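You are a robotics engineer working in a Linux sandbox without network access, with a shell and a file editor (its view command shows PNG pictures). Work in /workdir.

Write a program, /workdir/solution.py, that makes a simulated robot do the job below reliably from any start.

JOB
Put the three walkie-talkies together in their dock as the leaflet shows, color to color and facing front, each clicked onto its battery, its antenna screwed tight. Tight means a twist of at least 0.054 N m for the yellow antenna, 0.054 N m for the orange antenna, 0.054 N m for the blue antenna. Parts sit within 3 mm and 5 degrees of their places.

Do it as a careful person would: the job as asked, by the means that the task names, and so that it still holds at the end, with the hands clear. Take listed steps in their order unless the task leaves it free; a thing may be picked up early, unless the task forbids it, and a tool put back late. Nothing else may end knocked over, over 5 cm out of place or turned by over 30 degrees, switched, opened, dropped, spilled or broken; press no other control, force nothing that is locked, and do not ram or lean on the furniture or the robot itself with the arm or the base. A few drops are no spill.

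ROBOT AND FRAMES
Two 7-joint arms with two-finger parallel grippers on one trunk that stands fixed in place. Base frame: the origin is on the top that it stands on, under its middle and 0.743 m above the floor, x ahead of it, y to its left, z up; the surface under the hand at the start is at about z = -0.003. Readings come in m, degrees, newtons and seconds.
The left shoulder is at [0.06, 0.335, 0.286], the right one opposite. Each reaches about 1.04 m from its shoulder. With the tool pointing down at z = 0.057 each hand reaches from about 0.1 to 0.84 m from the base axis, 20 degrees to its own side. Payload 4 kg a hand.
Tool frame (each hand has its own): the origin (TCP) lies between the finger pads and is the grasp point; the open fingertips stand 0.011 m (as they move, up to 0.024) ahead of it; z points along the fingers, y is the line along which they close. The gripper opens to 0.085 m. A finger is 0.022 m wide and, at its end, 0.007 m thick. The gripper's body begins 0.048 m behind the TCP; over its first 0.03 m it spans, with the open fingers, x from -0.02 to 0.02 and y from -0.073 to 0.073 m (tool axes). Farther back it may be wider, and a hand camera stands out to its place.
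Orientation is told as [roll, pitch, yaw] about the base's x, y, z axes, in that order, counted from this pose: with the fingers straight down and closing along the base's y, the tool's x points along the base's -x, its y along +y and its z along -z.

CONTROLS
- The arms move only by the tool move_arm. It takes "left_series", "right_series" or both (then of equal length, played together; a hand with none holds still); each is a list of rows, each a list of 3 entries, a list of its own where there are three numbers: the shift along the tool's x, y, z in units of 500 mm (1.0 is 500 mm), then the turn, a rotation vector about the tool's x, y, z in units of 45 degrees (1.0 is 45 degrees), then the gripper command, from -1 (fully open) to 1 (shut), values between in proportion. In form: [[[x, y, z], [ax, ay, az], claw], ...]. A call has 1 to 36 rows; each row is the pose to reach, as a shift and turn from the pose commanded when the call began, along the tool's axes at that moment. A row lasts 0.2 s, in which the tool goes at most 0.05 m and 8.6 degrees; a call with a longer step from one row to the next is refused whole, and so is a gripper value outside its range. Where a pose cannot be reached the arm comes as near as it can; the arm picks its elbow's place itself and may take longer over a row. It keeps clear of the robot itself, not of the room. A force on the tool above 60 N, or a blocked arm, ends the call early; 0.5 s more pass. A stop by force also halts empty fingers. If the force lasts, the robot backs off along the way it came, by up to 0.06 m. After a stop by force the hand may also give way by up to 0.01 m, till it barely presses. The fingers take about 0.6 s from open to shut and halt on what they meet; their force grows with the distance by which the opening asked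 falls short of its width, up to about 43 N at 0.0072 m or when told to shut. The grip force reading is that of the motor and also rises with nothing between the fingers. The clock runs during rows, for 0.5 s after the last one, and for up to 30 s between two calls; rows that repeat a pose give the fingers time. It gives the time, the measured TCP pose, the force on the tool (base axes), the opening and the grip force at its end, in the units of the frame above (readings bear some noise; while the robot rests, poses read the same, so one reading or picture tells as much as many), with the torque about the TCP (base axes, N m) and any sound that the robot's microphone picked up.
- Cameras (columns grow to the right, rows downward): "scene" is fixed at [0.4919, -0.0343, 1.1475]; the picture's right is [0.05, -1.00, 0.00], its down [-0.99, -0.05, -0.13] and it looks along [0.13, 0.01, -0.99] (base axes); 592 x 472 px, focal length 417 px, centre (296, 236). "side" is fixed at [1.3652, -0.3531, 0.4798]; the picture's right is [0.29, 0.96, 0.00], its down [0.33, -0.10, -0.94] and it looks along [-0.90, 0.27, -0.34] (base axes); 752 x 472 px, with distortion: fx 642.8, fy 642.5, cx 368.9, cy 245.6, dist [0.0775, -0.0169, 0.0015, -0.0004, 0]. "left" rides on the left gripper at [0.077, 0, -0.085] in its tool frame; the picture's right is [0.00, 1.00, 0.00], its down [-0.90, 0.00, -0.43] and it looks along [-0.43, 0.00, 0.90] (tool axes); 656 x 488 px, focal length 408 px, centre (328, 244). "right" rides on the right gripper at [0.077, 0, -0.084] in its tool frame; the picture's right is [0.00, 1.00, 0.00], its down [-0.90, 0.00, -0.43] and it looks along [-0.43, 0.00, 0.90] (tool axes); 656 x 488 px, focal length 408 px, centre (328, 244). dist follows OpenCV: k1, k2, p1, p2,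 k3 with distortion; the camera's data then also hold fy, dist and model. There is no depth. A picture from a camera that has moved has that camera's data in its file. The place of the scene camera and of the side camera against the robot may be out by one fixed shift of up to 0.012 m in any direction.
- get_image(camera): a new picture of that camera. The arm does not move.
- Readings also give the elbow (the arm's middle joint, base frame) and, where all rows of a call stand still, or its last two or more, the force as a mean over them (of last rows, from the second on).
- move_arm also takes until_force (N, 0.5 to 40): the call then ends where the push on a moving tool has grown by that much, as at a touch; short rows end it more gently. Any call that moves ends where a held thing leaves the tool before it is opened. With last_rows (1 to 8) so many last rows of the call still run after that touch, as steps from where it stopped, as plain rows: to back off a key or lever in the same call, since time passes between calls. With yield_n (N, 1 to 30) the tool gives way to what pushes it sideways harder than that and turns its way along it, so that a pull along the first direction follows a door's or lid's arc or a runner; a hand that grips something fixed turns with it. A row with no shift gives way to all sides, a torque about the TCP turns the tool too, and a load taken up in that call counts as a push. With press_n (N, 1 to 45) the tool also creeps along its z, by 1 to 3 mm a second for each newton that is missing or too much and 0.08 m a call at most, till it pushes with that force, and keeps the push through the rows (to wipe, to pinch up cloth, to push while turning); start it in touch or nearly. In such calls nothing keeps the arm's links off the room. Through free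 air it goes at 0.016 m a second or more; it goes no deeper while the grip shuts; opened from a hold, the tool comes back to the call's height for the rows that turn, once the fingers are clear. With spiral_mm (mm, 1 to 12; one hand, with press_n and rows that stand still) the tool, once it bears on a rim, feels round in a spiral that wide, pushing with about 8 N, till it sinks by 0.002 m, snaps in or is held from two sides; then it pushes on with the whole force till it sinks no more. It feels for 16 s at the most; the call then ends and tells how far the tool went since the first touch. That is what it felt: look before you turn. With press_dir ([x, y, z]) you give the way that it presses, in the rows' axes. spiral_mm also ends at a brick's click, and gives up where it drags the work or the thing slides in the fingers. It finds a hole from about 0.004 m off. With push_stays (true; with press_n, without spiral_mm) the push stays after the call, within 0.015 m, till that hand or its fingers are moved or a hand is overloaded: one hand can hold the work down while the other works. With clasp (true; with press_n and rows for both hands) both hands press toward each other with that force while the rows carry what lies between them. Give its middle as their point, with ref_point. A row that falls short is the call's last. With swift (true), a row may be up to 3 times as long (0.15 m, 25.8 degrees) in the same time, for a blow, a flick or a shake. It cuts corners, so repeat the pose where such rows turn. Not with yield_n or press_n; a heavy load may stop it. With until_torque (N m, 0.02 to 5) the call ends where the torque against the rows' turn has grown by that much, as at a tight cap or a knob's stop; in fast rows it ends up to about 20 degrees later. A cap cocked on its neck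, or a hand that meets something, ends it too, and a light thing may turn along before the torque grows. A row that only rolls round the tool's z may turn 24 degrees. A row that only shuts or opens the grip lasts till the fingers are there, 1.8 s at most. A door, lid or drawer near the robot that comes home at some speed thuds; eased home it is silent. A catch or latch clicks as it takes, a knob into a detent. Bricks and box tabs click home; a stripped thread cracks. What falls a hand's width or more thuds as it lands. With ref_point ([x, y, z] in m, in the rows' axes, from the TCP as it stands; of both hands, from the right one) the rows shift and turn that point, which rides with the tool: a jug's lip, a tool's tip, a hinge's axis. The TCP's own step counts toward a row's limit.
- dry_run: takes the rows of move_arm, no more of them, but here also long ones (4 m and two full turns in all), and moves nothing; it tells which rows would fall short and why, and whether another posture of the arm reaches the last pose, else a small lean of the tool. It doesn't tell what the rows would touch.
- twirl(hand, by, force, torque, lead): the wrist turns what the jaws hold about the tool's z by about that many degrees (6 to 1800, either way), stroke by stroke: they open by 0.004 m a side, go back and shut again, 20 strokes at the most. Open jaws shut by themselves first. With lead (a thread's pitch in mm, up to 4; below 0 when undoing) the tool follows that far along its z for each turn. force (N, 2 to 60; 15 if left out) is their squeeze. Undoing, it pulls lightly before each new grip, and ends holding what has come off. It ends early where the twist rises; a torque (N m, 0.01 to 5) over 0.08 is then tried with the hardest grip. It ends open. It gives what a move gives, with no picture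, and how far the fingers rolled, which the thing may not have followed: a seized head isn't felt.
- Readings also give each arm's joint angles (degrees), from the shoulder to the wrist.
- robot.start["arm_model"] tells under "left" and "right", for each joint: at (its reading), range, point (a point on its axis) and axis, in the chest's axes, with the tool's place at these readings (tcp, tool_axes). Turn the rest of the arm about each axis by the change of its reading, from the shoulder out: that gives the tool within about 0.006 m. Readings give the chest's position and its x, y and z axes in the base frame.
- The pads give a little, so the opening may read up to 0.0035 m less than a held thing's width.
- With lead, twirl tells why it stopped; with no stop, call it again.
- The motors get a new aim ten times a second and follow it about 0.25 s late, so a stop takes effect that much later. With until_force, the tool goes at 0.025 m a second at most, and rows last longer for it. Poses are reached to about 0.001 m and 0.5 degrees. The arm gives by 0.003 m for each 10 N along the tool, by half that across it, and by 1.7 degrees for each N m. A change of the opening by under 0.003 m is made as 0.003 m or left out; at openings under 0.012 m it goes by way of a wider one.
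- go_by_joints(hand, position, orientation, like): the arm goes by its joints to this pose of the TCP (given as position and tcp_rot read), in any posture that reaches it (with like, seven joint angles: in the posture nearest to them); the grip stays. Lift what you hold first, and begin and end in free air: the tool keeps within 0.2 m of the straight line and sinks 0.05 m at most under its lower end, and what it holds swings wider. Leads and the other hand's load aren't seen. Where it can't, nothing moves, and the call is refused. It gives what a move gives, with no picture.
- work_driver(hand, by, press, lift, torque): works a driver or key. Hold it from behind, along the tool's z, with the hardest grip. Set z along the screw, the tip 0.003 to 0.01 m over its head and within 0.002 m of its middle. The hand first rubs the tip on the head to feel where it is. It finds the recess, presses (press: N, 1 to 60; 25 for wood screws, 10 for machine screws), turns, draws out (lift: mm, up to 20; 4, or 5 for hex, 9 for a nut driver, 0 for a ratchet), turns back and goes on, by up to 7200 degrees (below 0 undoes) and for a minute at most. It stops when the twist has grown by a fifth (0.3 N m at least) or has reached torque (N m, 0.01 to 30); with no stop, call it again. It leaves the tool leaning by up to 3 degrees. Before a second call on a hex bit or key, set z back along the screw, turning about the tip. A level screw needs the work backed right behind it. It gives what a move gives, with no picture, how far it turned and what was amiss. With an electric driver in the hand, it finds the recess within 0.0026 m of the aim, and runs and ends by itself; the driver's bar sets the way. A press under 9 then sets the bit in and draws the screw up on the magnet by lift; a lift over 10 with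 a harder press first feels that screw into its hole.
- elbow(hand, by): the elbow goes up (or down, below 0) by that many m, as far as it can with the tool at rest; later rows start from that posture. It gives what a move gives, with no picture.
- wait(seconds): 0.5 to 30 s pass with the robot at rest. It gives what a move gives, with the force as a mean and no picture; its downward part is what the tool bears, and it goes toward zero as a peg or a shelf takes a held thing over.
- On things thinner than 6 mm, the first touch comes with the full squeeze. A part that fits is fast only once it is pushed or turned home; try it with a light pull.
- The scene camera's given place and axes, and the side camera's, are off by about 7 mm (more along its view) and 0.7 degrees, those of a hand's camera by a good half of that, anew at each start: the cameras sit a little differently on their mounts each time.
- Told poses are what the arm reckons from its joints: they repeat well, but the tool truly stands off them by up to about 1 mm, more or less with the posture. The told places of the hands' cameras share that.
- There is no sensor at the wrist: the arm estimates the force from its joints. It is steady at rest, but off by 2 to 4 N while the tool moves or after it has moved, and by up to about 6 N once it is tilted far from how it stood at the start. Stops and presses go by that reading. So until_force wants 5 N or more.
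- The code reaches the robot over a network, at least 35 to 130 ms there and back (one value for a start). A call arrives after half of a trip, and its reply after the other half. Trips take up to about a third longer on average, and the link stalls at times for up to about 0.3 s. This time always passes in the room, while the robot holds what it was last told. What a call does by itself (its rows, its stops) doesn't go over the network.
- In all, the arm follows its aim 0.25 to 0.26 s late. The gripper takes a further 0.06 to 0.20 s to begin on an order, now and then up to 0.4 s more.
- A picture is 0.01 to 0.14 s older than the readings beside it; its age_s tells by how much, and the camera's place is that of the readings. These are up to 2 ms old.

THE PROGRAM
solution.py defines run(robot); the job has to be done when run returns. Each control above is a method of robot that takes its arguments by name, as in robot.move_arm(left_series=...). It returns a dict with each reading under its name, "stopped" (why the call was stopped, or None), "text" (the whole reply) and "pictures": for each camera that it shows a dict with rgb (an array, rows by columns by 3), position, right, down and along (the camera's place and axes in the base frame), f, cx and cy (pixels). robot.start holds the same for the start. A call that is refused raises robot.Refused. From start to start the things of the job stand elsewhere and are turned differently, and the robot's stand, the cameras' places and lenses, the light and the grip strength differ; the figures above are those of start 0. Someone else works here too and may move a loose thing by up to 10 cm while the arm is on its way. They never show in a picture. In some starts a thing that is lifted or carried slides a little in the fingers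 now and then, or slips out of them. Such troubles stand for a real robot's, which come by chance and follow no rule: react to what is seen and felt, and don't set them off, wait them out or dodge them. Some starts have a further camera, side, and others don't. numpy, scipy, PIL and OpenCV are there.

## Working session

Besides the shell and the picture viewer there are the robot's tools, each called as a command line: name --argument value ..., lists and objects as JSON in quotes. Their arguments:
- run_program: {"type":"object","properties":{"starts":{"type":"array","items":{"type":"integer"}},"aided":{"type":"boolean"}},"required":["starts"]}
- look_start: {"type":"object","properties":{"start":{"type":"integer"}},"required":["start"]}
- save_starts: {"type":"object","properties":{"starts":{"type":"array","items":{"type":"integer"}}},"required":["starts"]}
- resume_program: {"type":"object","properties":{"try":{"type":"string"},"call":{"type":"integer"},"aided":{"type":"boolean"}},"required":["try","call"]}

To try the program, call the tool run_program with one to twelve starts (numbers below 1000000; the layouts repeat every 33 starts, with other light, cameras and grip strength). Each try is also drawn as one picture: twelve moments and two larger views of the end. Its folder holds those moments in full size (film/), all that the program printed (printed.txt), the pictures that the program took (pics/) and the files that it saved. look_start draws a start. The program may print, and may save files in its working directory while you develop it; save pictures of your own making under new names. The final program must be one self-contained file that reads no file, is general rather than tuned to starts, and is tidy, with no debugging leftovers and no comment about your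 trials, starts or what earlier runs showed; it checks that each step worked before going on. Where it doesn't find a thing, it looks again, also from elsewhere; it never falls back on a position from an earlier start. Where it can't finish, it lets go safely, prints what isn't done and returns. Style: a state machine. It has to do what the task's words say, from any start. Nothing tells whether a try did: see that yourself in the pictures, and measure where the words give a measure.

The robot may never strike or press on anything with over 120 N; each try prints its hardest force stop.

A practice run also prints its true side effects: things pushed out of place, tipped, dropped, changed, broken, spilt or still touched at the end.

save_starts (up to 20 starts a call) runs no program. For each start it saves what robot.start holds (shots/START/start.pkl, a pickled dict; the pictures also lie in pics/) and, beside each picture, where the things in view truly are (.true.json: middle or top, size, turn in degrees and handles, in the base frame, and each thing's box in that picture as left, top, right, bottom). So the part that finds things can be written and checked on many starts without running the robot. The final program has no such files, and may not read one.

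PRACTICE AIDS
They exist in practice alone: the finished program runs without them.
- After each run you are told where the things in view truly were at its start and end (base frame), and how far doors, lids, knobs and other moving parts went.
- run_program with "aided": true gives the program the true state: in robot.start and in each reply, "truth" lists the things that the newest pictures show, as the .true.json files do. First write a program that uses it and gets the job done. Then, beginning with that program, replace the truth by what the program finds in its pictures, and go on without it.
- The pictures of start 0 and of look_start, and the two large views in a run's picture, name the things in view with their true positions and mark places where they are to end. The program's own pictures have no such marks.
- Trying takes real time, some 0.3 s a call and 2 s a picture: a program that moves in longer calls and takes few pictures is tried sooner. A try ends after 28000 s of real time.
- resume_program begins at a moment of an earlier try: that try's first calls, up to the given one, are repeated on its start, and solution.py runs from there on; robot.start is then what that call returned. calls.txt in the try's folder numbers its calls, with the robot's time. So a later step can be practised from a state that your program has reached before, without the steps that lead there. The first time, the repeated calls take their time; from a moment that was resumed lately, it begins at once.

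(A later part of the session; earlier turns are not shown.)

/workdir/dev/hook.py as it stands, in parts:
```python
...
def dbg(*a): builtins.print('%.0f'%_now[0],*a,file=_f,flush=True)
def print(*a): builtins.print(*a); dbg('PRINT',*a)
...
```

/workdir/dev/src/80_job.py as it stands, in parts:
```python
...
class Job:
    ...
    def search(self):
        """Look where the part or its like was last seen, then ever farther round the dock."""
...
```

run_program --starts '[6,13,16,17,19,21,22,23,26,27,28,32]' --aided true

```text
start 6: the program ran to its end; ended at 1006 s after 523 calls; force stops 0; side effects: none; picture: runs/020_start6/film.png
truly, at the start (base frame, m): yellow battery middle [0.372, 0.258, 0.029], turned -154.0 degrees; orange battery middle [0.357, 0.188, 0.029], turned 173.0 degrees; blue battery middle [0.365, 0.372, 0.029], turned -56.0 degrees; yellow walkie-talkie middle [-0.145, 0.13, 0.042], turned -175.0 degrees; yellow antenna middle [0.456, 0.348, 0.034], turned 173.0 degrees; orange walkie-talkie middle [-0.212, 0.21, 0.042], turned -175.0 degrees; orange antenna middle [0.446, 0.263, 0.034], turned 173.0 degrees; blue walkie-talkie middle [-0.148, 0.293, 0.012], turned -129.0 degrees; blue antenna middle [0.436, 0.179, 0.034], turned 173.0 degrees; walkie-talkie leaflet middle [0.326, -0.127, 0.125], turned -179.0 degrees; battery tray middle [0.402, 0.268, 0.0], turned 173.0 degrees; walkie-talkie dock middle [0.076, 0.18, 0.013], turned -177.0 degrees
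truly, at the end (base frame, m): yellow battery middle [0.164, 0.186, 0.039], turned -177.0 degrees; orange battery middle [0.076, 0.18, 0.039], turned -177.0 degrees; blue battery middle [-0.011, 0.175, 0.039], turned -177.0 degrees; yellow walkie-talkie middle [0.164, 0.186, 0.11], turned -177.0 degrees; yellow antenna middle [0.121, 0.241, -0.001], turned 88.0 degrees; orange walkie-talkie middle [0.076, 0.18, 0.11], turned -177.0 degrees; orange antenna middle [0.091, 0.18, 0.184], turned 97.0 degrees; blue walkie-talkie middle [-0.148, 0.293, 0.012], turned -129.0 degrees; blue antenna middle [0.436, 0.179, 0.034], turned 173.0 degrees
pick: the left hand finds no way to the blue radio
pick: the left hand finds no way to the blue radio
pick: the right hand finds no way to the blue radio
pick: the right hand finds no way to the blue radio
pick: the right hand finds no way to the blue radio
pick: the left hand finds no way to the blue radio
pick: the right hand finds no way to the blue radio
pick: the right hand finds no way to the blue radio
pick: the right hand finds no way to the blue radio
pick: the left hand finds no way to the blue radio
screw: the antenna is not between the fingers
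screw: the yellow antenna is not in its seat
The orange antenna holds a twist of 0.22 N m.
search: the dock is not where it was
search: the dock is not where it was
The yellow antenna is nowhere to be seen.
Not done: blue radio, yellow antenna, blue antenna.
sim 1006 real 856 cpu 80

start 13: the program ran to its end; ended at 708 s after 409 calls; force stops 0; side effects: none; picture: runs/020_start13/film.png
truly, at the start (base frame, m): yellow battery middle [0.662, -0.203, 0.037], turned 136.0 degrees; orange battery middle [0.599, -0.282, 0.037], turned 130.0 degrees; blue battery middle [0.721, -0.141, 0.037], turned 136.0 degrees; yellow walkie-talkie middle [0.16, 0.104, 0.05], turned 142.0 degrees; yellow antenna middle [0.779, -0.196, 0.042], turned 136.0 degrees; orange walkie-talkie middle [0.166, 0.208, 0.05], turned 142.0 degrees; orange antenna middle [0.72, -0.258, 0.042], turned 136.0 degrees; blue walkie-talkie middle [0.265, 0.237, 0.05], turned 142.0 degrees; blue antenna middle [0.662, -0.319, 0.042], turned 136.0 degrees; walkie-talkie leaflet middle [0.473, -0.474, 0.133], turned 153.0 degrees; walkie-talkie dock middle [0.397, -0.053, 0.021], turned 140.0 degrees
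truly, at the end (base frame, m): yellow battery middle [0.465, -0.109, 0.047], turned 139.0 degrees; orange battery middle [0.397, -0.053, 0.047], turned 139.0 degrees; blue battery middle [0.329, 0.003, 0.047], turned 139.0 degrees; yellow walkie-talkie middle [0.465, -0.109, 0.118], turned 139.0 degrees; yellow antenna middle [0.476, -0.119, 0.192], turned -145.0 degrees; orange walkie-talkie middle [0.397, -0.053, 0.118], turned 139.0 degrees; orange antenna middle [0.409, -0.063, 0.192], turned -115.0 degrees; blue walkie-talkie middle [0.329, 0.003, 0.118], turned 139.0 degrees; blue antenna middle [0.341, -0.007, 0.192], turned -105.0 degrees; walkie-talkie leaflet middle [0.473, -0.474, 0.133], turned 153.0 degrees
The blue antenna holds a twist of 0.19 N m.
The orange antenna holds a twist of 0.16 N m.
The yellow antenna holds a twist of 0.15 N m.
All three walkie-talkies are assembled.
sim 708 real 708 cpu 32

start 16: the program ran to its end; ended at 683 s after 401 calls; force stops 0; side effects: none; picture: runs/020_start16/film.png
truly, at the start (base frame, m): yellow battery middle [0.678, -0.255, 0.034], turned 109.0 degrees; orange battery middle [0.587, -0.283, 0.034], turned 123.0 degrees; blue battery middle [0.728, -0.19, 0.034], turned 123.0 degrees; yellow walkie-talkie middle [0.243, 0.1, 0.047], turned 133.0 degrees; yellow antenna middle [0.773, -0.256, 0.039], turned 123.0 degrees; orange walkie-talkie middle [0.264, 0.202, 0.047], turned 133.0 degrees; orange antenna middle [0.702, -0.303, 0.039], turned 123.0 degrees; blue walkie-talkie middle [0.367, 0.217, 0.047], turned 133.0 degrees; blue antenna middle [0.631, -0.35, 0.039], turned 123.0 degrees; walkie-talkie leaflet middle [0.388, -0.491, 0.13], turned 130.0 degrees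; walkie-talkie dock middle [0.411, -0.061, 0.018], turned 131.0 degrees; battery tray middle [0.677, -0.266, 0.005], turned 123.0 degrees; walkie-talkie tray middle [0.285, 0.18, 0.003], turned 133.0 degrees
truly, at the end (base frame, m): yellow battery middle [0.469, -0.128, 0.044], turned 130.0 degrees; orange battery middle [0.411, -0.062, 0.044], turned 130.0 degrees; blue battery middle [0.353, 0.005, 0.044], turned 130.0 degrees; yellow walkie-talkie middle [0.469, -0.128, 0.116], turned 130.0 degrees; yellow antenna middle [0.478, -0.14, 0.189], turned -166.0 degrees; orange walkie-talkie middle [0.411, -0.062, 0.116], turned 130.0 degrees; orange antenna middle [0.421, -0.073, 0.189], turned -127.0 degrees; blue walkie-talkie middle [0.353, 0.005, 0.116], turned 130.0 degrees; blue antenna middle [0.363, -0.007, 0.189], turned -117.0 degrees; walkie-talkie leaflet middle [0.388, -0.491, 0.13], turned 130.0 degrees
The blue antenna holds a twist of 0.16 N m.
The orange antenna holds a twist of 0.18 N m.
The yellow antenna holds a twist of 0.20 N m.
All three walkie-talkies are assembled.
sim 683 real 691 cpu 33

start 17: the program ran to its end; ended at 843 s after 481 calls; force stops 0; side effects: none; picture: runs/020_start17/film.png
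truly, at the start (base frame, m): yellow battery middle [0.68, -0.208, 0.031], turned 85.0 degrees; orange battery middle [0.611, -0.247, 0.031], turned 139.0 degrees; blue battery middle [0.749, -0.127, 0.031], turned -4.0 degrees; yellow walkie-talkie middle [0.19, 0.158, 0.014], turned -83.0 degrees; yellow antenna middle [0.784, -0.172, 0.035], turned 139.0 degrees; orange walkie-talkie middle [0.246, 0.236, 0.044], turned 122.0 degrees; orange antenna middle [0.727, -0.236, 0.035], turned 139.0 degrees; blue walkie-talkie middle [0.35, 0.23, 0.044], turned 122.0 degrees; blue antenna middle [0.671, -0.3, 0.035], turned 139.0 degrees; walkie-talkie leaflet middle [0.434, -0.446, 0.127], turned 135.0 degrees; walkie-talkie dock middle [0.446, -0.039, 0.015], turned 135.0 degrees; walkie-talkie tray middle [0.262, 0.21, 0.0], turned 122.0 degrees
truly, at the end (base frame, m): yellow battery middle [0.509, -0.101, 0.041], turned 135.0 degrees; orange battery middle [0.446, -0.04, 0.041], turned 135.0 degrees; blue battery middle [0.383, 0.022, 0.041], turned 134.0 degrees; yellow walkie-talkie middle [0.509, -0.101, 0.112], turned 135.0 degrees; yellow antenna middle [0.519, -0.112, 0.186], turned -147.0 degrees; orange walkie-talkie middle [0.446, -0.04, 0.112], turned 135.0 degrees; orange antenna middle [0.456, -0.05, 0.186], turned -119.0 degrees; blue walkie-talkie middle [0.383, 0.022, 0.112], turned 134.0 degrees; blue antenna middle [0.394, 0.012, 0.186], turned -108.0 degrees; walkie-talkie leaflet middle [0.434, -0.446, 0.127], turned 135.0 degrees
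insert: the yellow radio slipped out of the grasp
set_down: the yellow radio slipped out of the grasp
The blue antenna holds a twist of 0.13 N m.
The orange antenna holds a twist of 0.20 N m.
The yellow antenna holds a twist of 0.17 N m.
All three walkie-talkies are assembled.
sim 843 real 819 cpu 37

start 19: the program ran to its end; ended at 759 s after 445 calls; force stops 0; side effects: none; picture: runs/020_start19/film.png
truly, at the start (base frame, m): yellow battery middle [0.57, -0.131, 0.031], turned 82.0 degrees; orange battery middle [0.486, -0.118, 0.031], turned 82.0 degrees; blue battery middle [0.651, -0.161, 0.031], turned 139.0 degrees; yellow walkie-talkie middle [0.463, 0.423, 0.014], turned 18.0 degrees; yellow antenna middle [0.642, -0.222, 0.035], turned 82.0 degrees; orange walkie-talkie middle [0.575, 0.47, 0.014], turned -177.0 degrees; orange antenna middle [0.558, -0.21, 0.035], turned 82.0 degrees; blue walkie-talkie middle [0.643, 0.458, 0.044], turned 102.0 degrees; blue antenna middle [0.474, -0.198, 0.035], turned 82.0 degrees; walkie-talkie dock middle [0.51, 0.12, 0.015], turned 85.0 degrees; walkie-talkie leaflet middle [0.278, -0.227, 0.126], turned 90.0 degrees; battery tray middle [0.564, -0.165, 0.002], turned 82.0 degrees
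truly, at the end (base frame, m): yellow battery middle [0.503, 0.032, 0.041], turned 84.0 degrees; orange battery middle [0.51, 0.12, 0.041], turned 84.0 degrees; blue battery middle [0.517, 0.207, 0.041], turned 84.0 degrees; yellow walkie-talkie middle [0.503, 0.032, 0.112], turned 84.0 degrees; yellow antenna middle [0.501, 0.017, 0.185], turned -175.0 degrees; orange walkie-talkie middle [0.51, 0.12, 0.112], turned 84.0 degrees; orange antenna middle [0.508, 0.105, 0.185], turned -164.0 degrees; blue walkie-talkie middle [0.517, 0.207, 0.112], turned 84.0 degrees; blue antenna middle [0.515, 0.192, 0.185], turned 130.0 degrees
The blue antenna holds a twist of 0.14 N m.
The yellow antenna holds a twist of 0.17 N m.
The orange antenna holds a twist of 0.17 N m.
All three walkie-talkies are assembled.
sim 759 real 759 cpu 40

start 21: the program ran to its end; ended at 860 s after 484 calls; force stops 0; side effects: none; picture: runs/020_start21/film.png
truly, at the start (base frame, m): yellow battery middle [0.568, -0.306, 0.033], turned -145.0 degrees; orange battery middle [0.528, -0.365, 0.033], turned 141.0 degrees; blue battery middle [0.635, -0.232, 0.033], turned 141.0 degrees; yellow walkie-talkie middle [0.17, 0.072, 0.016], turned -47.0 degrees; yellow antenna middle [0.697, -0.282, 0.037], turned 141.0 degrees; orange walkie-talkie middle [0.2, 0.172, 0.016], turned 32.0 degrees; orange antenna middle [0.644, -0.349, 0.037], turned 141.0 degrees; blue walkie-talkie middle [0.271, 0.206, 0.046], turned 135.0 degrees; blue antenna middle [0.591, -0.415, 0.037], turned 141.0 degrees; walkie-talkie leaflet middle [0.334, -0.508, 0.128], turned 118.0 degrees; walkie-talkie dock middle [0.347, -0.107, 0.017], turned 131.0 degrees; battery tray middle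 [0.609, -0.32, 0.004], turned 141.0 degrees
truly, at the end (base frame, m): yellow battery middle [0.405, -0.173, 0.043], turned 130.0 degrees; orange battery middle [0.348, -0.107, 0.043], turned 130.0 degrees; blue battery middle [0.29, -0.04, 0.043], turned 130.0 degrees; yellow walkie-talkie middle [0.405, -0.173, 0.114], turned 130.0 degrees; yellow antenna middle [0.415, -0.185, 0.187], turned -134.0 degrees; orange walkie-talkie middle [0.348, -0.107, 0.114], turned 130.0 degrees; orange antenna middle [0.357, -0.118, 0.187], turned -110.0 degrees; blue walkie-talkie middle [0.29, -0.04, 0.114], turned 130.0 degrees; blue antenna middle [0.3, -0.052, 0.187], turned -100.0 degrees; walkie-talkie leaflet middle [0.334, -0.508, 0.128], turned 118.0 degrees
pick: the blue radio slipped out of the grasp
The blue antenna holds a twist of 0.19 N m.
The orange antenna holds a twist of 0.25 N m.
The yellow antenna holds a twist of 0.20 N m.
All three walkie-talkies are assembled.
sim 860 real 813 cpu 42

start 22: the program ran to its end; ended at 897 s after 531 calls; force stops 0; side effects: none; picture: runs/020_start22/film.png
truly, at the start (base frame, m): yellow battery middle [0.67, -0.14, 0.03], turned -41.0 degrees; orange battery middle [0.601, -0.221, 0.03], turned 130.0 degrees; blue battery middle [0.731, -0.11, 0.03], turned 130.0 degrees; yellow walkie-talkie middle [0.202, 0.129, 0.043], turned 149.0 degrees; yellow antenna middle [0.783, -0.171, 0.035], turned 130.0 degrees; orange walkie-talkie middle [0.194, 0.233, 0.043], turned 149.0 degrees; orange antenna middle [0.718, -0.226, 0.035], turned 130.0 degrees; blue walkie-talkie middle [0.286, 0.3, 0.013], turned 58.0 degrees; blue antenna middle [0.653, -0.282, 0.035], turned 130.0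 degrees; walkie-talkie dock middle [0.421, -0.046, 0.014], turned 138.0 degrees; walkie-talkie leaflet middle [0.498, -0.445, 0.126], turned 123.0 degrees; walkie-talkie tray middle [0.22, 0.218, -0.001], turned 149.0 degrees; battery tray middle [0.689, -0.192, 0.001], turned 130.0 degrees
truly, at the end (base frame, m): yellow battery middle [0.487, -0.104, 0.04], turned 137.0 degrees; orange battery middle [0.421, -0.046, 0.04], turned 138.0 degrees; blue battery middle [0.355, 0.013, 0.04], turned 138.0 degrees; yellow walkie-talkie middle [0.487, -0.104, 0.113], turned 136.0 degrees; yellow antenna middle [0.498, -0.114, 0.186], turned -153.0 degrees; orange walkie-talkie middle [0.421, -0.046, 0.111], turned 138.0 degrees; orange antenna middle [0.432, -0.056, 0.185], turned -122.0 degrees; blue walkie-talkie middle [0.355, 0.013, 0.113], turned 138.0 degrees; blue antenna middle [0.366, 0.003, 0.186], turned 159.0 degrees
screw: the right arm was stopped: stopped in row 17 (right hand): the held thing left the tool; the commanded pose is now the measured one
screw: the blue antenna is not in its seat
The blue antenna is nowhere to be seen.
The orange antenna holds a twist of 0.12 N m.
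The yellow antenna holds a twist of 0.11 N m.
Not done: blue antenna.
sim 897 real 872 cpu 39

start 23: the program ran to its end; ended at 822 s after 491 calls; force stops 0; side effects: none; picture: runs/020_start23/film.png
truly, at the start (base frame, m): yellow battery middle [0.602, -0.181, 0.031], turned 137.0 degrees; orange battery middle [0.545, -0.244, 0.031], turned 137.0 degrees; blue battery middle [0.637, -0.121, 0.031], turned 89.0 degrees; yellow walkie-talkie middle [0.234, 0.066, 0.044], turned 147.0 degrees; yellow antenna middle [0.719, -0.173, 0.036], turned 137.0 degrees; orange walkie-talkie middle [0.229, 0.17, 0.044], turned 147.0 degrees; orange antenna middle [0.661, -0.236, 0.036], turned 137.0 degrees; blue walkie-talkie middle [0.32, 0.195, 0.014], turned 138.0 degrees; blue antenna middle [0.603, -0.298, 0.036], turned 137.0 degrees; walkie-talkie leaflet middle [0.325, -0.463, 0.127], turned 139.0 degrees; walkie-talkie dock middle [0.416, -0.08, 0.015], turned 136.0 degrees; battery tray middle [0.628, -0.205, 0.002], turned 137.0 degrees
truly, at the end (base frame, m): yellow battery middle [0.479, -0.142, 0.041], turned 135.0 degrees; orange battery middle [0.416, -0.08, 0.041], turned 135.0 degrees; blue battery middle [0.353, -0.019, 0.041], turned 135.0 degrees; yellow walkie-talkie middle [0.479, -0.142, 0.112], turned 135.0 degrees; yellow antenna middle [0.49, -0.152, 0.186], turned -129.0 degrees; orange walkie-talkie middle [0.416, -0.08, 0.112], turned 135.0 degrees; orange antenna middle [0.427, -0.091, 0.186], turned -118.0 degrees; blue walkie-talkie middle [0.353, -0.019, 0.112], turned 135.0 degrees; blue antenna middle [0.364, -0.03, 0.186], turned 150.0 degrees; walkie-talkie leaflet middle [0.326, -0.455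, 0.127], turned 136.0 degrees
insert: the yellow radio slipped out of the grasp
The blue antenna does not get into its seat; it is set down and taken anew.
The orange antenna holds a twist of 0.21 N m.
The yellow antenna holds a twist of 0.20 N m.
pick: the right arm was stopped: stopped in row 16 (right hand): the arm was blocked (upper arm on something outside); the commanded pose is now the measured one
The blue antenna holds a twist of 0.16 N m.
All three walkie-talkies are assembled.
sim 822 real 816 cpu 48

start 26: the program ran to its end; ended at 767 s after 454 calls; force stops 0; side effects: none; picture: runs/020_start26/film.png
truly, at the start (base frame, m): yellow battery middle [0.521, -0.12, 0.028], turned 137.0 degrees; orange battery middle [0.463, -0.182, 0.028], turned 137.0 degrees; blue battery middle [0.579, -0.058, 0.028], turned 137.0 degrees; yellow walkie-talkie middle [0.138, 0.142, 0.041], turned 137.0 degrees; yellow antenna middle [0.638, -0.112, 0.032], turned 137.0 degrees; orange walkie-talkie middle [0.162, 0.221, 0.011], turned -73.0 degrees; orange antenna middle [0.58, -0.174, 0.032], turned 137.0 degrees; blue walkie-talkie middle [0.232, 0.262, 0.011], turned 10.0 degrees; blue antenna middle [0.522, -0.237, 0.032], turned 137.0 degrees; walkie-talkie leaflet middle [0.414, -0.448, 0.123], turned 148.0 degrees; battery tray middle [0.547, -0.144, -0.001], turned 137.0 degrees; walkie-talkie dock middle [0.321, -0.018, 0.012], turned 138.0 degrees
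truly, at the end (base frame, m): yellow battery middle [0.386, -0.077, 0.038], turned 137.0 degrees; orange battery middle [0.321, -0.019, 0.038], turned 137.0 degrees; blue battery middle [0.256, 0.041, 0.038], turned 137.0 degrees; yellow walkie-talkie middle [0.386, -0.077, 0.109], turned 137.0 degrees; yellow antenna middle [0.397, -0.088, 0.182], turned -116.0 degrees; orange walkie-talkie middle [0.321, -0.019, 0.109], turned 137.0 degrees; orange antenna middle [0.332, -0.029, 0.182], turned -107.0 degrees; blue walkie-talkie middle [0.256, 0.041, 0.109], turned 137.0 degrees; blue antenna middle [0.266, 0.03, 0.182], turned -97.0 degrees; walkie-talkie leaflet middle [0.414, -0.448, 0.123], turned 148.0 degrees
The blue antenna holds a twist of 0.13 N m.
The orange antenna holds a twist of 0.15 N m.
The yellow antenna holds a twist of 0.15 N m.
All three walkie-talkies are assembled.
sim 767 real 765 cpu 38

start 27: the program ran to its end; ended at 821 s after 454 calls; force stops 0; side effects: none; picture: runs/020_start27/film.png
truly, at the start (base frame, m): yellow battery middle [0.589, -0.112, 0.031], turned -42.0 degrees; orange battery middle [0.512, -0.118, 0.031], turned 90.0 degrees; blue battery middle [0.682, -0.12, 0.031], turned 90.0 degrees; yellow walkie-talkie middle [0.441, 0.408, 0.044], turned 108.0 degrees; yellow antenna middle [0.682, -0.2, 0.035], turned 90.0 degrees; orange walkie-talkie middle [0.523, 0.481, 0.014], turned 14.0 degrees; orange antenna middle [0.597, -0.199, 0.035], turned 90.0 degrees; blue walkie-talkie middle [0.602, 0.462, 0.044], turned 108.0 degrees; blue antenna middle [0.512, -0.198, 0.035], turned 90.0 degrees; walkie-talkie dock middle [0.497, 0.162, 0.015], turned 95.0 degrees; walkie-talkie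 leaflet middle [0.249, -0.199, 0.126], turned 104.0 degrees; battery tray middle [0.597, -0.154, 0.002], turned 90.0 degrees
truly, at the end (base frame, m): yellow battery middle [0.504, 0.074, 0.041], turned 94.0 degrees; orange battery middle [0.497, 0.162, 0.041], turned 94.0 degrees; blue battery middle [0.489, 0.249, 0.041], turned 94.0 degrees; yellow walkie-talkie middle [0.504, 0.074, 0.112], turned 94.0 degrees; yellow antenna middle [0.505, 0.059, 0.186], turned -157.0 degrees; orange walkie-talkie middle [0.497, 0.162, 0.112], turned 94.0 degrees; orange antenna middle [0.497, 0.147, 0.186], turned 103.0 degrees; blue walkie-talkie middle [0.489, 0.249, 0.112], turned 94.0 degrees; blue antenna middle [0.49, 0.234, 0.186], turned 143.0 degrees
The blue antenna holds a twist of 0.17 N m.
The yellow antenna holds a twist of 0.14 N m.
The orange antenna holds a twist of 0.18 N m.
All three walkie-talkies are assembled.
sim 821 real 829 cpu 36

start 28: the program ran to its end; ended at 783 s after 445 calls; force stops 0; side effects: none; picture: runs/020_start28/film.png
truly, at the start (base frame, m): yellow battery middle [0.666, -0.16, 0.035], turned 129.0 degrees; orange battery middle [0.592, -0.199, 0.035], turned 46.0 degrees; blue battery middle [0.732, -0.106, 0.035], turned 129.0 degrees; yellow walkie-talkie middle [0.222, 0.187, 0.048], turned 129.0 degrees; yellow antenna middle [0.783, -0.168, 0.039], turned 129.0 degrees; orange walkie-talkie middle [0.25, 0.288, 0.048], turned 129.0 degrees; orange antenna middle [0.717, -0.222, 0.039], turned 129.0 degrees; blue walkie-talkie middle [0.354, 0.295, 0.048], turned 129.0 degrees; blue antenna middle [0.651, -0.275, 0.039], turned 129.0 degrees; walkie-talkie dock middle [0.434, 0.004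, 0.019], turned 132.0 degrees; walkie-talkie leaflet middle [0.507, -0.414, 0.13], turned 134.0 degrees; walkie-talkie tray middle [0.269, 0.265, 0.004], turned 129.0 degrees
truly, at the end (base frame, m): yellow battery middle [0.493, -0.061, 0.045], turned 131.0 degrees; orange battery middle [0.434, 0.004, 0.045], turned 131.0 degrees; blue battery middle [0.375, 0.069, 0.045], turned 132.0 degrees; yellow walkie-talkie middle [0.493, -0.061, 0.116], turned 131.0 degrees; yellow antenna middle [0.503, -0.072, 0.19], turned -145.0 degrees; orange walkie-talkie middle [0.434, 0.004, 0.116], turned 132.0 degrees; orange antenna middle [0.444, -0.007, 0.19], turned -119.0 degrees; blue walkie-talkie middle [0.375, 0.069, 0.116], turned 132.0 degrees; blue antenna middle [0.385, 0.058, 0.19], turned -108.0 degrees
The blue antenna holds a twist of 0.16 N m.
The orange antenna holds a twist of 0.13 N m.
The yellow antenna holds a twist of 0.12 N m.
All three walkie-talkies are assembled.
sim 782 real 784 cpu 36

start 32: the program ran to its end; ended at 643 s after 360 calls; force stops 0; side effects: none; picture: runs/020_start32/film.png
truly, at the start (base frame, m): yellow battery middle [0.275, -0.185, 0.03], turned 15.0 degrees; orange battery middle [0.224, -0.1, 0.03], turned -112.0 degrees; blue battery middle [0.274, -0.253, 0.03], turned 128.0 degrees; yellow walkie-talkie middle [0.84, 0.023, 0.013], turned -84.0 degrees; yellow antenna middle [0.219, -0.287, 0.034], turned 15.0 degrees; orange walkie-talkie middle [0.883, -0.082, 0.013], turned 84.0 degrees; orange antenna middle [0.197, -0.205, 0.034], turned 15.0 degrees; blue walkie-talkie middle [0.835, -0.16, 0.043], turned -1.0 degrees; blue antenna middle [0.175, -0.123, 0.034], turned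 15.0 degrees; walkie-talkie leaflet middle [0.309, 0.141, 0.126], turned 19.0 degrees; walkie-talkie dock middle [0.529, -0.11, 0.014], turned 6.0 degrees; battery tray middle [0.241, -0.194, 0.001], turned 15.0 degrees
truly, at the end (base frame, m): yellow battery middle [0.441, -0.12, 0.04], turned 5.0 degrees; orange battery middle [0.529, -0.11, 0.04], turned 6.0 degrees; blue battery middle [0.616, -0.1, 0.04], turned 6.0 degrees; yellow walkie-talkie middle [0.441, -0.12, 0.111], turned 5.0 degrees; yellow antenna middle [0.426, -0.121, 0.185], turned 120.0 degrees; orange walkie-talkie middle [0.883, -0.082, 0.013], turned 84.0 degrees; orange antenna middle [0.197, -0.205, 0.034], turned 15.0 degrees; blue walkie-talkie middle [0.616, -0.1, 0.111], turned 6.0 degrees; blue antenna middle [0.601, -0.101, 0.185], turned 160.0 degrees
insert: the yellow radio slipped out of the grasp
choose: no hand can get at the orange radio
choose: no hand can get at the orange radio
choose: no hand can get at the orange radio
The yellow antenna holds a twist of 0.19 N m.
The blue antenna holds a twist of 0.14 N m.
Not done: orange radio, orange antenna.
sim 643 real 639 cpu 37
```

```bash
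cd /workdir; for c in yellow blue orange; do n=$(grep -n "== CLICK radio $c" runs/020_start22/dbg.txt | head -1 | cut -d: -f1); sed -n "$((n-5)),$((n+24))p" runs/020_start22/dbg.txt | sed 's/ j \[[^]]*\]//' | awk '/CHOOSE/{exit}1' | dev/c 150; echo; done
```

```text
229 held g 0.90 moved [-0.1 0.2 0.1 0. 0.1 -0.1] err[-0.1 -0.3 1. ] yaw 0 tilt 0/0 prior err[-0. -0.1 0.9] yaw 0 tilt 0/0
230 . 154 move_ r 1 [ 485.7 -103.7 163.6] F [0.4, -0.9, -0.7] Mz -0.03 op 0.0319 37.7 
232 . 155 move_ r 5 [ 486. -103.3 149.5] F [1.7, -2.4, 1.2] Mz 0.1 op 0.0319 37.9 STOP stopped in (right hand): the force on the tool changed by as mu
232 proud 2.6
233 . 156 move_ r 1 [ 485. -102.4 148.8] F [0.9, -0.4, 1.2] Mz 0.03 op 0.0432 0.1 
233 == CLICK radio yellow
234 . 157 move_ r 4 [ 485.6 -102.8 199.6] F [-0.4, -1.0, 0.3] Mz 0.06 op 0.0432 0.0 
235 . 159 move_ r 3 [ 486.7 -104.7 190.6] F [-0.5, -1.2, 0.2] Mz 0.1 op 0.0132 0.1 
235 pic 160 0.2s dock True sh 0.36 g 0.90 err[-1.4 1.9 -0.1] yaw 0 tilt 0/0
235 is_seated radio yellow True sh 0.78 g 0.72 err[-1.6 1.4 -2.1] yaw 0 tilt 0/0
238 . 161 move_ r 6 [ 487.5 -103.2 172.7] F [0.2, -0.5, 2.3] Mz 0.15 op 0.0132 0.1 STOP stopped in (right hand): the force on the tool changed by as m
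238 . 162 move_ r 1 [ 487.5 -103.1 172.7] F [-0.1, -0.7, 4.9] Mz 0.14 op 0.0132 0.4 
239 . 163 move_ r 1 [ 487.6 -103.1 172.6] F [-0.3, -1.2, 8.3] Mz 0.14 op 0.0132 0.2 
240 . 164 move_ r 1 [ 487.4 -103.2 172.5] F [0.1, -1.0, 11.3] Mz 0.11 op 0.0132 0.3 
240 . 165 move_ r 1 [ 487.8 -102.9 172.4] F [-0.7, -0.9, 14.8] Mz 0.12 op 0.0137 1.4 
241 . 166 move_ r 1 [ 487.9 -102.8 172.4] F [-1.3, -1.2, 18.0] Mz 0.11 op 0.0137 0.9 
242 . 167 move_ r 1 [ 487.9 -102.8 171.4] F [-2.0, -1.6, 20.3] Mz 0.04 op 0.0137 1.3 HEARD snap
242 == CHECK radio yellow
244 . 168 move_ r 6 [ 486.4 -103.7 240.6] F [-0.4, -0.4, -0.6] Mz -0.07 op 0.0132 0.0 
244 pic 169 0.1s dock True sh 0.40 g 0.89 err[-1.1 1.6 -0.1] yaw 0 tilt 0/0
244 is_seated radio yellow True sh 1.01 g 0.84 err[-1.4 1. -0.1] yaw 0 tilt 0/0

319 held g 0.93 moved [ 0.3 -0.2 0.2 -0.1 -0. -0. ] err[-1.2 0.8 0.5] yaw -0 tilt 0/0 prior err[-1.1 0.5 0.3] yaw 0 tilt 0/0
320 . 226 move_ r 1 [357. 12.5 164.4] F [-0.5, -1.1, -0.7] Mz 0.14 op 0.0319 38.0 
322 . 227 move_ r 5 [357.1 12.3 149.6] F [-0.7, -1.1, 1.3] Mz 0.07 op 0.0319 38.3 STOP stopped in (right hand): the force on the tool changed by as mu
322 proud 2.6
323 . 228 move_ r 1 [357. 12.1 149.5] F [-0.5, -1.4, 0.3] Mz 0.11 op 0.0432 0.1 
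323 == CLICK radio blue
324 . 229 move_ r 4 [358. 11.4 199.9] F [0.7, -0.1, -0.2] Mz 0.06 op 0.0432 0.0 
325 . 231 move_ r 3 [357.3 11.4 190.5] F [-0.5, -1.2, 0.4] Mz 0.11 op 0.0132 0.1 
325 pic 232 0.1s dock True sh 0.36 g 0.92 err[ 1. -0.2 -0.1] yaw 0 tilt 0/0
325 is_seated radio blue True sh 0.81 g 0.81 err[ 0.3 -0.6 -2.1] yaw 0 tilt 0/0
327 . 233 move_ r 6 [358.1 11.9 172.8] F [0.1, -0.6, 1.3] Mz 0.04 op 0.0132 0.3 STOP stopped in (right hand): the force on the tool changed by as muc 
328 . 234 move_ r 1 [358. 11.5 172.6] F [0.2, 0.6, 3.8] Mz 0.15 op 0.0132 0.4 
329 . 235 move_ r 1 [358.1 11.9 172.5] F [0.6, -0.2, 7.8] Mz 0.14 op 0.0132 0.4 
330 . 236 move_ r 1 [358.2 11.9 172.5] F [-0.3, -0.4, 11.7] Mz 0.12 op 0.0132 0.8 
330 . 237 move_ r 1 [358.1 12.2 172.5] F [-0.1, -1.0, 15.3] Mz 0.12 op 0.0132 0.8 
331 . 238 move_ r 1 [358.2 12.5 172.4] F [-0.5, -1.8, 19.0] Mz 0.16 op 0.0132 0.7 
332 . 239 move_ r 1 [358.4 13. 172.5] F [-1.0, -2.6, 22.8] Mz 0.18 op 0.0137 1.6 
333 . 240 move_ r 1 [358.4 12.9 172.4] F [-1.5, -2.5, 26.6] Mz 0.19 op 0.0137 1.7 
334 . 241 move_ r 1 [358.6 13.1 172.3] F [-1.9, -3.0, 30.3] Mz 0.2 op 0.0137 2.1 
334 . 242 move_ r 1 [358.3 13.2 171.3] F [-3.4, -4.0, 33.6] Mz 0.37 op 0.0139 2.5 HEARD snap
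334 == CHECK radio blue
336 . 243 move_ r 6 [357.4 11.5 234.8] F [-0.1, -0.7, -0.9] Mz 0.09 op 0.0132 0.1 
336 pic 244 0.1s dock True sh 0.39 g 0.91 err[ 1.6 -0.8 -0.1] yaw 0 tilt 0/0
336 is_seated radio blue True sh 1.01 g 0.90 err[ 0.9 -1.3 -0.1] yaw 0 tilt 0/0

263 held g 0.91 moved [-0.3 -0.2 -0.1 0.1 0. -0. ] err[ 0.2 -0.3 0.2] yaw -1 tilt 0/0 prior err[-0.2 -0.3 0.2] yaw -1 tilt 0/0
264 . 182 move_ r 1 [420.6 -46.3 164.5] F [0.8, -0.2, -0.8] Mz 0.19 op 0.0319 38.1 
265 . 183 move_ r 5 [421.4 -46.1 149.7] F [-0.3, -1.1, 0.9] Mz -0.05 op 0.0319 37.8 STOP stopped in (right hand): the force on the tool changed by as 
265 proud 2.2
266 . 184 move_ r 1 [421.4 -46.1 149.7] F [-0.1, -1.0, 0.8] Mz -0.05 op 0.0432 0.0 
266 == CLICK radio orange
268 . 185 move_ r 4 [421. -45.8 199.7] F [-0.3, -1.1, 1.2] Mz -0.02 op 0.0432 0.1 
269 . 187 move_ r 3 [423.5 -47.1 191.1] F [-0.9, -1.2, 0.9] Mz 0.01 op 0.0132 0.0 
269 pic 188 0.1s dock True sh 0.33 g 0.95 err[ 0.3 -0. -0.1] yaw 0 tilt 0/0
269 is_seated radio orange True sh 0.78 g 0.86 err[ 0.3 -0. -2.1] yaw -1 tilt 0/0
271 . 189 move_ r 6 [423. -46.5 172.9] F [1.2, 0.8, 1.7] Mz 0.06 op 0.0132 0.6 STOP stopped in (right hand): the force on the tool changed by as muc 
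272 . 190 move_ r 1 [423. -46.6 172.8] F [0.6, 0.2, 4.7] Mz 0.05 op 0.0132 0.0 
272 . 191 move_ r 1 [423.1 -46.8 172.7] F [0.8, -0.2, 8.2] Mz 0.04 op 0.0132 0.4 
273 . 192 move_ r 1 [423.5 -46.6 172.6] F [-0.2, 0.0, 11.6] Mz 0.0 op 0.0132 0.2 
274 . 193 move_ r 1 [423.5 -46.5 172.6] F [-0.2, -0.5, 15.3] Mz 0.01 op 0.0132 0.2 
274 . 194 move_ r 1 [423.9 -46.3 172.2] F [-0.7, -0.9, 18.7] Mz 0.02 op 0.0137 1.1 
275 . 195 move_ r 1 [424.3 -46. 172.1] F [-1.3, -1.6, 22.5] Mz 0.04 op 0.0137 1.8 
276 . 196 move_ r 1 [423.8 -46. 171.5] F [-2.8, -2.3, 25.1] Mz -0.07 op 0.0137 1.6 HEARD snap
276 == CHECK radio orange
278 . 197 move_ r 6 [422.4 -47.6 238.4] F [-0.1, 0.2, 1.3] Mz 0.11 op 0.0132 0.1 
278 pic 198 0.1s dock True sh 0.40 g 0.95 err[ 0.1 0.3 -0.1] yaw 0 tilt 0/0
278 is_seated radio orange True sh 0.99 g 0.93 err[-0.9 -0.7 -0.1] yaw 0 tilt 0/0
```

```bash
cd /workdir; n=$(grep -n "== SCREW" runs/020_start22/dbg.txt | head -1 | cut -d: -f1); sed -n "$((n-7)),\$p" runs/020_start22/dbg.txt | grep -E "stroke|HEARD|STOP.*left the|==|proud|is_seated|PRINT|held g" | sed 's/ j \[[^]]*\]//' | dev/c 150 | head -130
```

```text
358 held g 0.99 moved [ 0. 0.1 -0.4 0. 0. 0. ] err[-0.7 -0.2 -0.4] yaw 0 tilt 0/0 prior err[-0.7 -0.3 0. ] yaw 0 tilt 0/0
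361 proud 3.5
362 == SCREW antenna blue
368 stroke 140 twist 0.00 (0.188, 18.0, 0) (0.111, 137.0, 0)
379 stroke 140 twist 0.00 (0.187, -122.0, 0) (0.111, 137.0, 0)
391 stroke 140 twist -0.09 (0.187, 98.0, 0) (0.111, 137.0, 0)
401 stroke 140 twist 0.00 (0.187, -42.0, 0) (0.111, 137.0, 0)
412 stroke 140 twist -0.11 (0.186, 179.0, 0) (0.111, 137.0, 0)
423 stroke 140 twist 0.14 (0.186, 39.0, 0) (0.111, 137.0, 0)
433 stroke 140 twist -0.12 (0.185, -102.0, 0) (0.111, 137.0, 0)
443 stroke 140 twist 0.08 (0.185, 158.0, 0) (0.111, 137.0, 0)
451 stroke 52 twist 0.06 (0.185, 159.0, 0) (0.111, 138.0, 0)
458 stroke 43 twist 0.02 (0.185, 159.0, 0) (0.111, 138.0, 0)
466 stroke 34 twist 0.27 (0.185, 158.0, 0) (0.111, 137.0, 0)
471 stroke 25 twist 0.00 (0.185, 158.0, 0) (0.111, 137.0, 0)
478 . 310 move_ r 17 [366.7 2.6 189.7] F [-0.9, -1.0, 0.3] Mz 0.05 op 0.0089 0.1 STOP stopped in (right hand): the held thing left the tool; the comm 
478 PRINT screw: the right arm was stopped: stopped in (right hand): the held thing left the tool; the commanded pose is now the measured one
478 == RECOVER antenna blue
480 == CHOOSE antenna blue
480 == SCREW antenna blue
486 is_seated antenna blue False sh 1.00 g 0.46 err[-17.7 6.3 -1.1] yaw 0 tilt 0/9
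486 PRINT screw: the blue antenna is not in its seat
486 == RECOVER antenna blue
486 == CHOOSE antenna blue
486 == SEARCH antenna blue
584 PRINT The blue antenna is nowhere to be seen.
584 == CHOOSE antenna blue
584 == PICK antenna orange
598 == INSERT antenna orange
604 held g 0.98 moved [ 0.2 -0. 1.4 -0.1 0.2 -0. ] err[-0.4 0. 1.1] yaw 0 tilt 0/0 prior err[-0.2 -0.3 -0.3] yaw 0 tilt 0/0
606 held g 0.99 moved [ 0.3 0.1 -0.2 -0.1 -0. -0. ] err[-0.5 -0. 0.1] yaw 0 tilt 0/0 prior err[-0.3 -0.2 0.3] yaw 0 tilt 0/0
608 proud 3.8
609 == SCREW antenna orange
616 stroke 140 twist 0.01 (0.188, 99.0, 0) (0.111, 137.0, 0)
626 stroke 140 twist 0.01 (0.187, -42.0, 0) (0.111, 138.0, 0)
636 stroke 140 twist -0.02 (0.187, 178.0, 0) (0.111, 137.0, 0)
647 stroke 140 twist 0.00 (0.187, 38.0, 0) (0.111, 137.0, 0)
657 stroke 140 twist -0.01 (0.186, -102.0, 0) (0.111, 137.0, 0)
668 stroke 140 twist 0.01 (0.186, 118.0, 0) (0.111, 137.0, 0)
677 stroke 140 twist 0.10 (0.185, -22.0, 0) (0.111, 138.0, 0)
688 stroke 140 twist 0.19 (0.185, -122.0, 0) (0.111, 137.0, 0)
696 stroke 52 twist 0.22 (0.185, -122.0, 0) (0.111, 138.0, 0)
701 stroke 43 twist 0.16 (0.185, -122.0, 0) (0.111, 137.0, 0)
707 stroke 34 twist -0.05 (0.185, -122.0, 0) (0.111, 137.0, 0)
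712 stroke 25 twist 0.17 (0.185, -122.0, 0) (0.111, 138.0, 0)
712 PRINT The orange antenna holds a twist of 0.12 N m.
712 == CHECK antenna orange
714 is_seated antenna orange True sh 1.01 g 0.93 err[ 0.6 -0.1 -0.1] yaw 0 tilt 0/0
714 == CHOOSE antenna orange
714 == PICK antenna yellow
726 == INSERT antenna yellow
730 held g 0.98 moved [-0.1 0.1 0.2 -0.1 -0. 0. ] err[-0. -0.3 0.1] yaw 0 tilt 0/0 prior err[ 0.1 -0.2 -0.1] yaw 0 tilt 0/0
732 held g 0.98 moved [ 0. 0.1 -0.8 -0.1 -0. 0. ] err[-0.6 -0.2 -0. ] yaw 0 tilt 0/0 prior err[-0.4 -0.2 0.8] yaw 0 tilt 0/0
734 proud 3.0
735 == SCREW antenna yellow
743 stroke 140 twist -0.03 (0.188, 68.0, 0) (0.111, 137.0, 0)
753 stroke 140 twist 0.00 (0.187, -72.0, 0) (0.111, 137.0, 0)
763 stroke 140 twist 0.03 (0.187, 148.0, 0) (0.111, 137.0, 0)
773 stroke 140 twist -0.01 (0.187, 8.0, 0) (0.111, 137.0, 0)
784 stroke 140 twist -0.12 (0.186, -132.0, 0) (0.111, 137.0, 0)
794 stroke 140 twist 0.01 (0.186, 87.0, 0) (0.111, 138.0, 0)
804 stroke 140 twist -0.01 (0.185, -53.0, 0) (0.111, 137.0, 0)
814 stroke 140 twist 0.13 (0.185, -152.0, 0) (0.111, 137.0, 0)
823 stroke 52 twist 0.08 (0.185, -152.0, 0) (0.111, 137.0, 0)
829 stroke 43 twist -0.06 (0.185, -153.0, 0) (0.111, 137.0, 0)
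834 stroke 34 twist 0.11 (0.185, -153.0, 0) (0.111, 137.0, 0)
839 stroke 25 twist 0.07 (0.185, -152.0, 0) (0.111, 137.0, 0)
847 stroke 140 twist 0.10 (0.185, -151.0, 0) (0.111, 138.0, 0)
857 . 505 move_ r 17 [ 498.6 -113.7 189.3] F [-1.4, 0.0, 1.7] Mz 0.01 op 0.0127 12.8 HEARD pop
858 stroke 140 twist -0.12 (0.186, -152.0, 0) (0.113, 137.0, 0)
866 stroke 52 twist 0.11 (0.186, -153.0, 0) (0.113, 137.0, 0)
873 stroke 43 twist 0.14 (0.186, -152.0, 0) (0.113, 137.0, 0)
878 stroke 34 twist 0.06 (0.186, -153.0, 0) (0.113, 137.0, 0)
884 stroke 25 twist 0.12 (0.186, -153.0, 0) (0.113, 136.0, 0)
884 PRINT The yellow antenna holds a twist of 0.11 N m.
884 == CHECK antenna yellow
885 is_seated antenna yellow True sh 1.00 g 0.93 err[ 0. -0.5 -1.1] yaw 0 tilt 0/0
885 == CHOOSE antenna yellow
885 == INSPECT antenna yellow
888 is_seated battery orange True sh 0.22 g 0.73 err[ 0.3 -0.5 -0.1] yaw 0 tilt 0/0
888 is_seated antenna yellow True sh 0.71 g 0.87 err[ 0.1 -1.2 -1.1] yaw 0 tilt 0/0
888 is_seated battery blue True sh 0.25 g 0.76 err[ 0.7 -0.9 -0.1] yaw 0 tilt 0/0
888 is_seated battery yellow True sh 0.30 g 0.76 err[-0.1 -1.2 -0.1] yaw 1 tilt 0/0
888 is_seated radio blue True sh 1.02 g 0.76 err[ 0.7 -0.9 -2.1] yaw 0 tilt 0/0
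888 is_seated radio orange True sh 0.91 g 0.85 err[ 0.3 -0.5 -0.1] yaw 0 tilt 0/0
888 is_seated radio yellow True sh 0.93 g 0.84 err[-0.1 -1.2 -2.1] yaw 2 tilt 0/0
888 is_seated antenna orange True sh 1.02 g 0.92 err[ 0.5 -0.5 -0.1] yaw 0 tilt 0/0
888 == WITHDRAW
897 PRINT Not done: blue antenna.
```

```bash
cd /workdir; cat runs/0{16,19,20}_*/dbg.txt | grep -o "HEARD.*" | sort | uniq -c; python3 - <<'E'
import glob,re,collections,numpy as np
np.set_printoptions(precision=2,suppress=True,linewidth=170)
D=collections.defaultdict(list); tot=[]
for f in sorted(glob.glob('/workdir/runs/019_*/dbg.txt')+glob.glob('/workdir/runs/020_*/dbg.txt')):
    hist=[];cum=0
    for l in open(f):
        if '== SCREW' in l: cum=0; y0=None
        m=re.search(r'F \[(.*?)\] Mz (\S+) op (\S+) (\S+)',l)
        if m: hist.append((np.array(m[1].split(','),float),float(m[2]),float(m[3]),float(m[4])))
        m=re.search(r'stroke (\d+) twist (\S+) \((\S+), (\S+),',l)
        if m:
            cum+=int(m[1]); 
            if cum==int(m[1]): y0=float(m[4])+cum
            if int(m[1])==25: tot.append((y0-float(m[4])+180)%360-180)
            D[cum>1085,int(m[1])].append((float(m[2]),hist[-4][1],hist[-3][1],hist[-2][1],hist[-1][1],np.linalg.norm(hist[-2][0]-hist[-1][0]),hist[-2][3],hist[-2][2]*1000))
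for k,v in sorted(D.items()):
    v=np.array(v)
    if len(v)>5: print(k,len(v),'twist,back,gripped,loaded,open,dF,grip,op mean',v.mean(0),'sd',v.std(0),'pct',np.percentile(v[:,0],[10,25,50,75,90]))
print(np.percentile(tot,[0,10,50,90,100]))
E
```

```text
      2 HEARD pop
     95 HEARD snap
      2 HEARD thud
      1 HEARD thud, thud
(False, 140) 434 twist,back,gripped,loaded,open,dF,grip,op mean [-0.01  0.02  0.02  0.02  0.03  1.24 25.71 14.74] sd [0.05 0.12 0.12 0.12 0.13 1.11 4.12 0.17] pct [-0.07 -0.02  0.    0.01  0.05]
(True, 25) 68 twist,back,gripped,loaded,open,dF,grip,op mean [ 0.15  0.04  0.05  0.18  0.02  1.44 25.81 14.71] sd [0.08 0.12 0.12 0.14 0.12 0.94 4.21 0.19] pct [0.06 0.11 0.15 0.2  0.26]
(True, 34) 68 twist,back,gripped,loaded,open,dF,grip,op mean [ 0.17  0.01  0.02  0.19  0.02  1.4  25.74 14.74] sd [0.09 0.13 0.12 0.15 0.14 0.91 4.02 0.16] pct [0.05 0.12 0.16 0.23 0.27]
(True, 43) 68 twist,back,gripped,loaded,open,dF,grip,op mean [ 0.15  0.   -0.    0.16  0.01  1.58 25.6  14.77] sd [0.09 0.14 0.13 0.13 0.13 1.02 4.09 0.13] pct [0.04 0.09 0.15 0.2  0.27]
(True, 52) 68 twist,back,gripped,loaded,open,dF,grip,op mean [ 0.14  0.01  0.01  0.16  0.02  1.66 25.67 14.73] sd [0.07 0.12 0.13 0.14 0.12 1.06 3.92 0.17] pct [0.06 0.11 0.14 0.19 0.23]
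(True, 140) 74 twist,back,gripped,loaded,open,dF,grip,op mean [ 0.13 -0.    0.    0.15  0.01  1.71 25.06 14.69] sd [0.08 0.12 0.11 0.14 0.13 1.04 4.05 0.29] pct [0.04 0.1  0.13 0.19 0.24]
[-1.  0.  1.  2.  3.]
```

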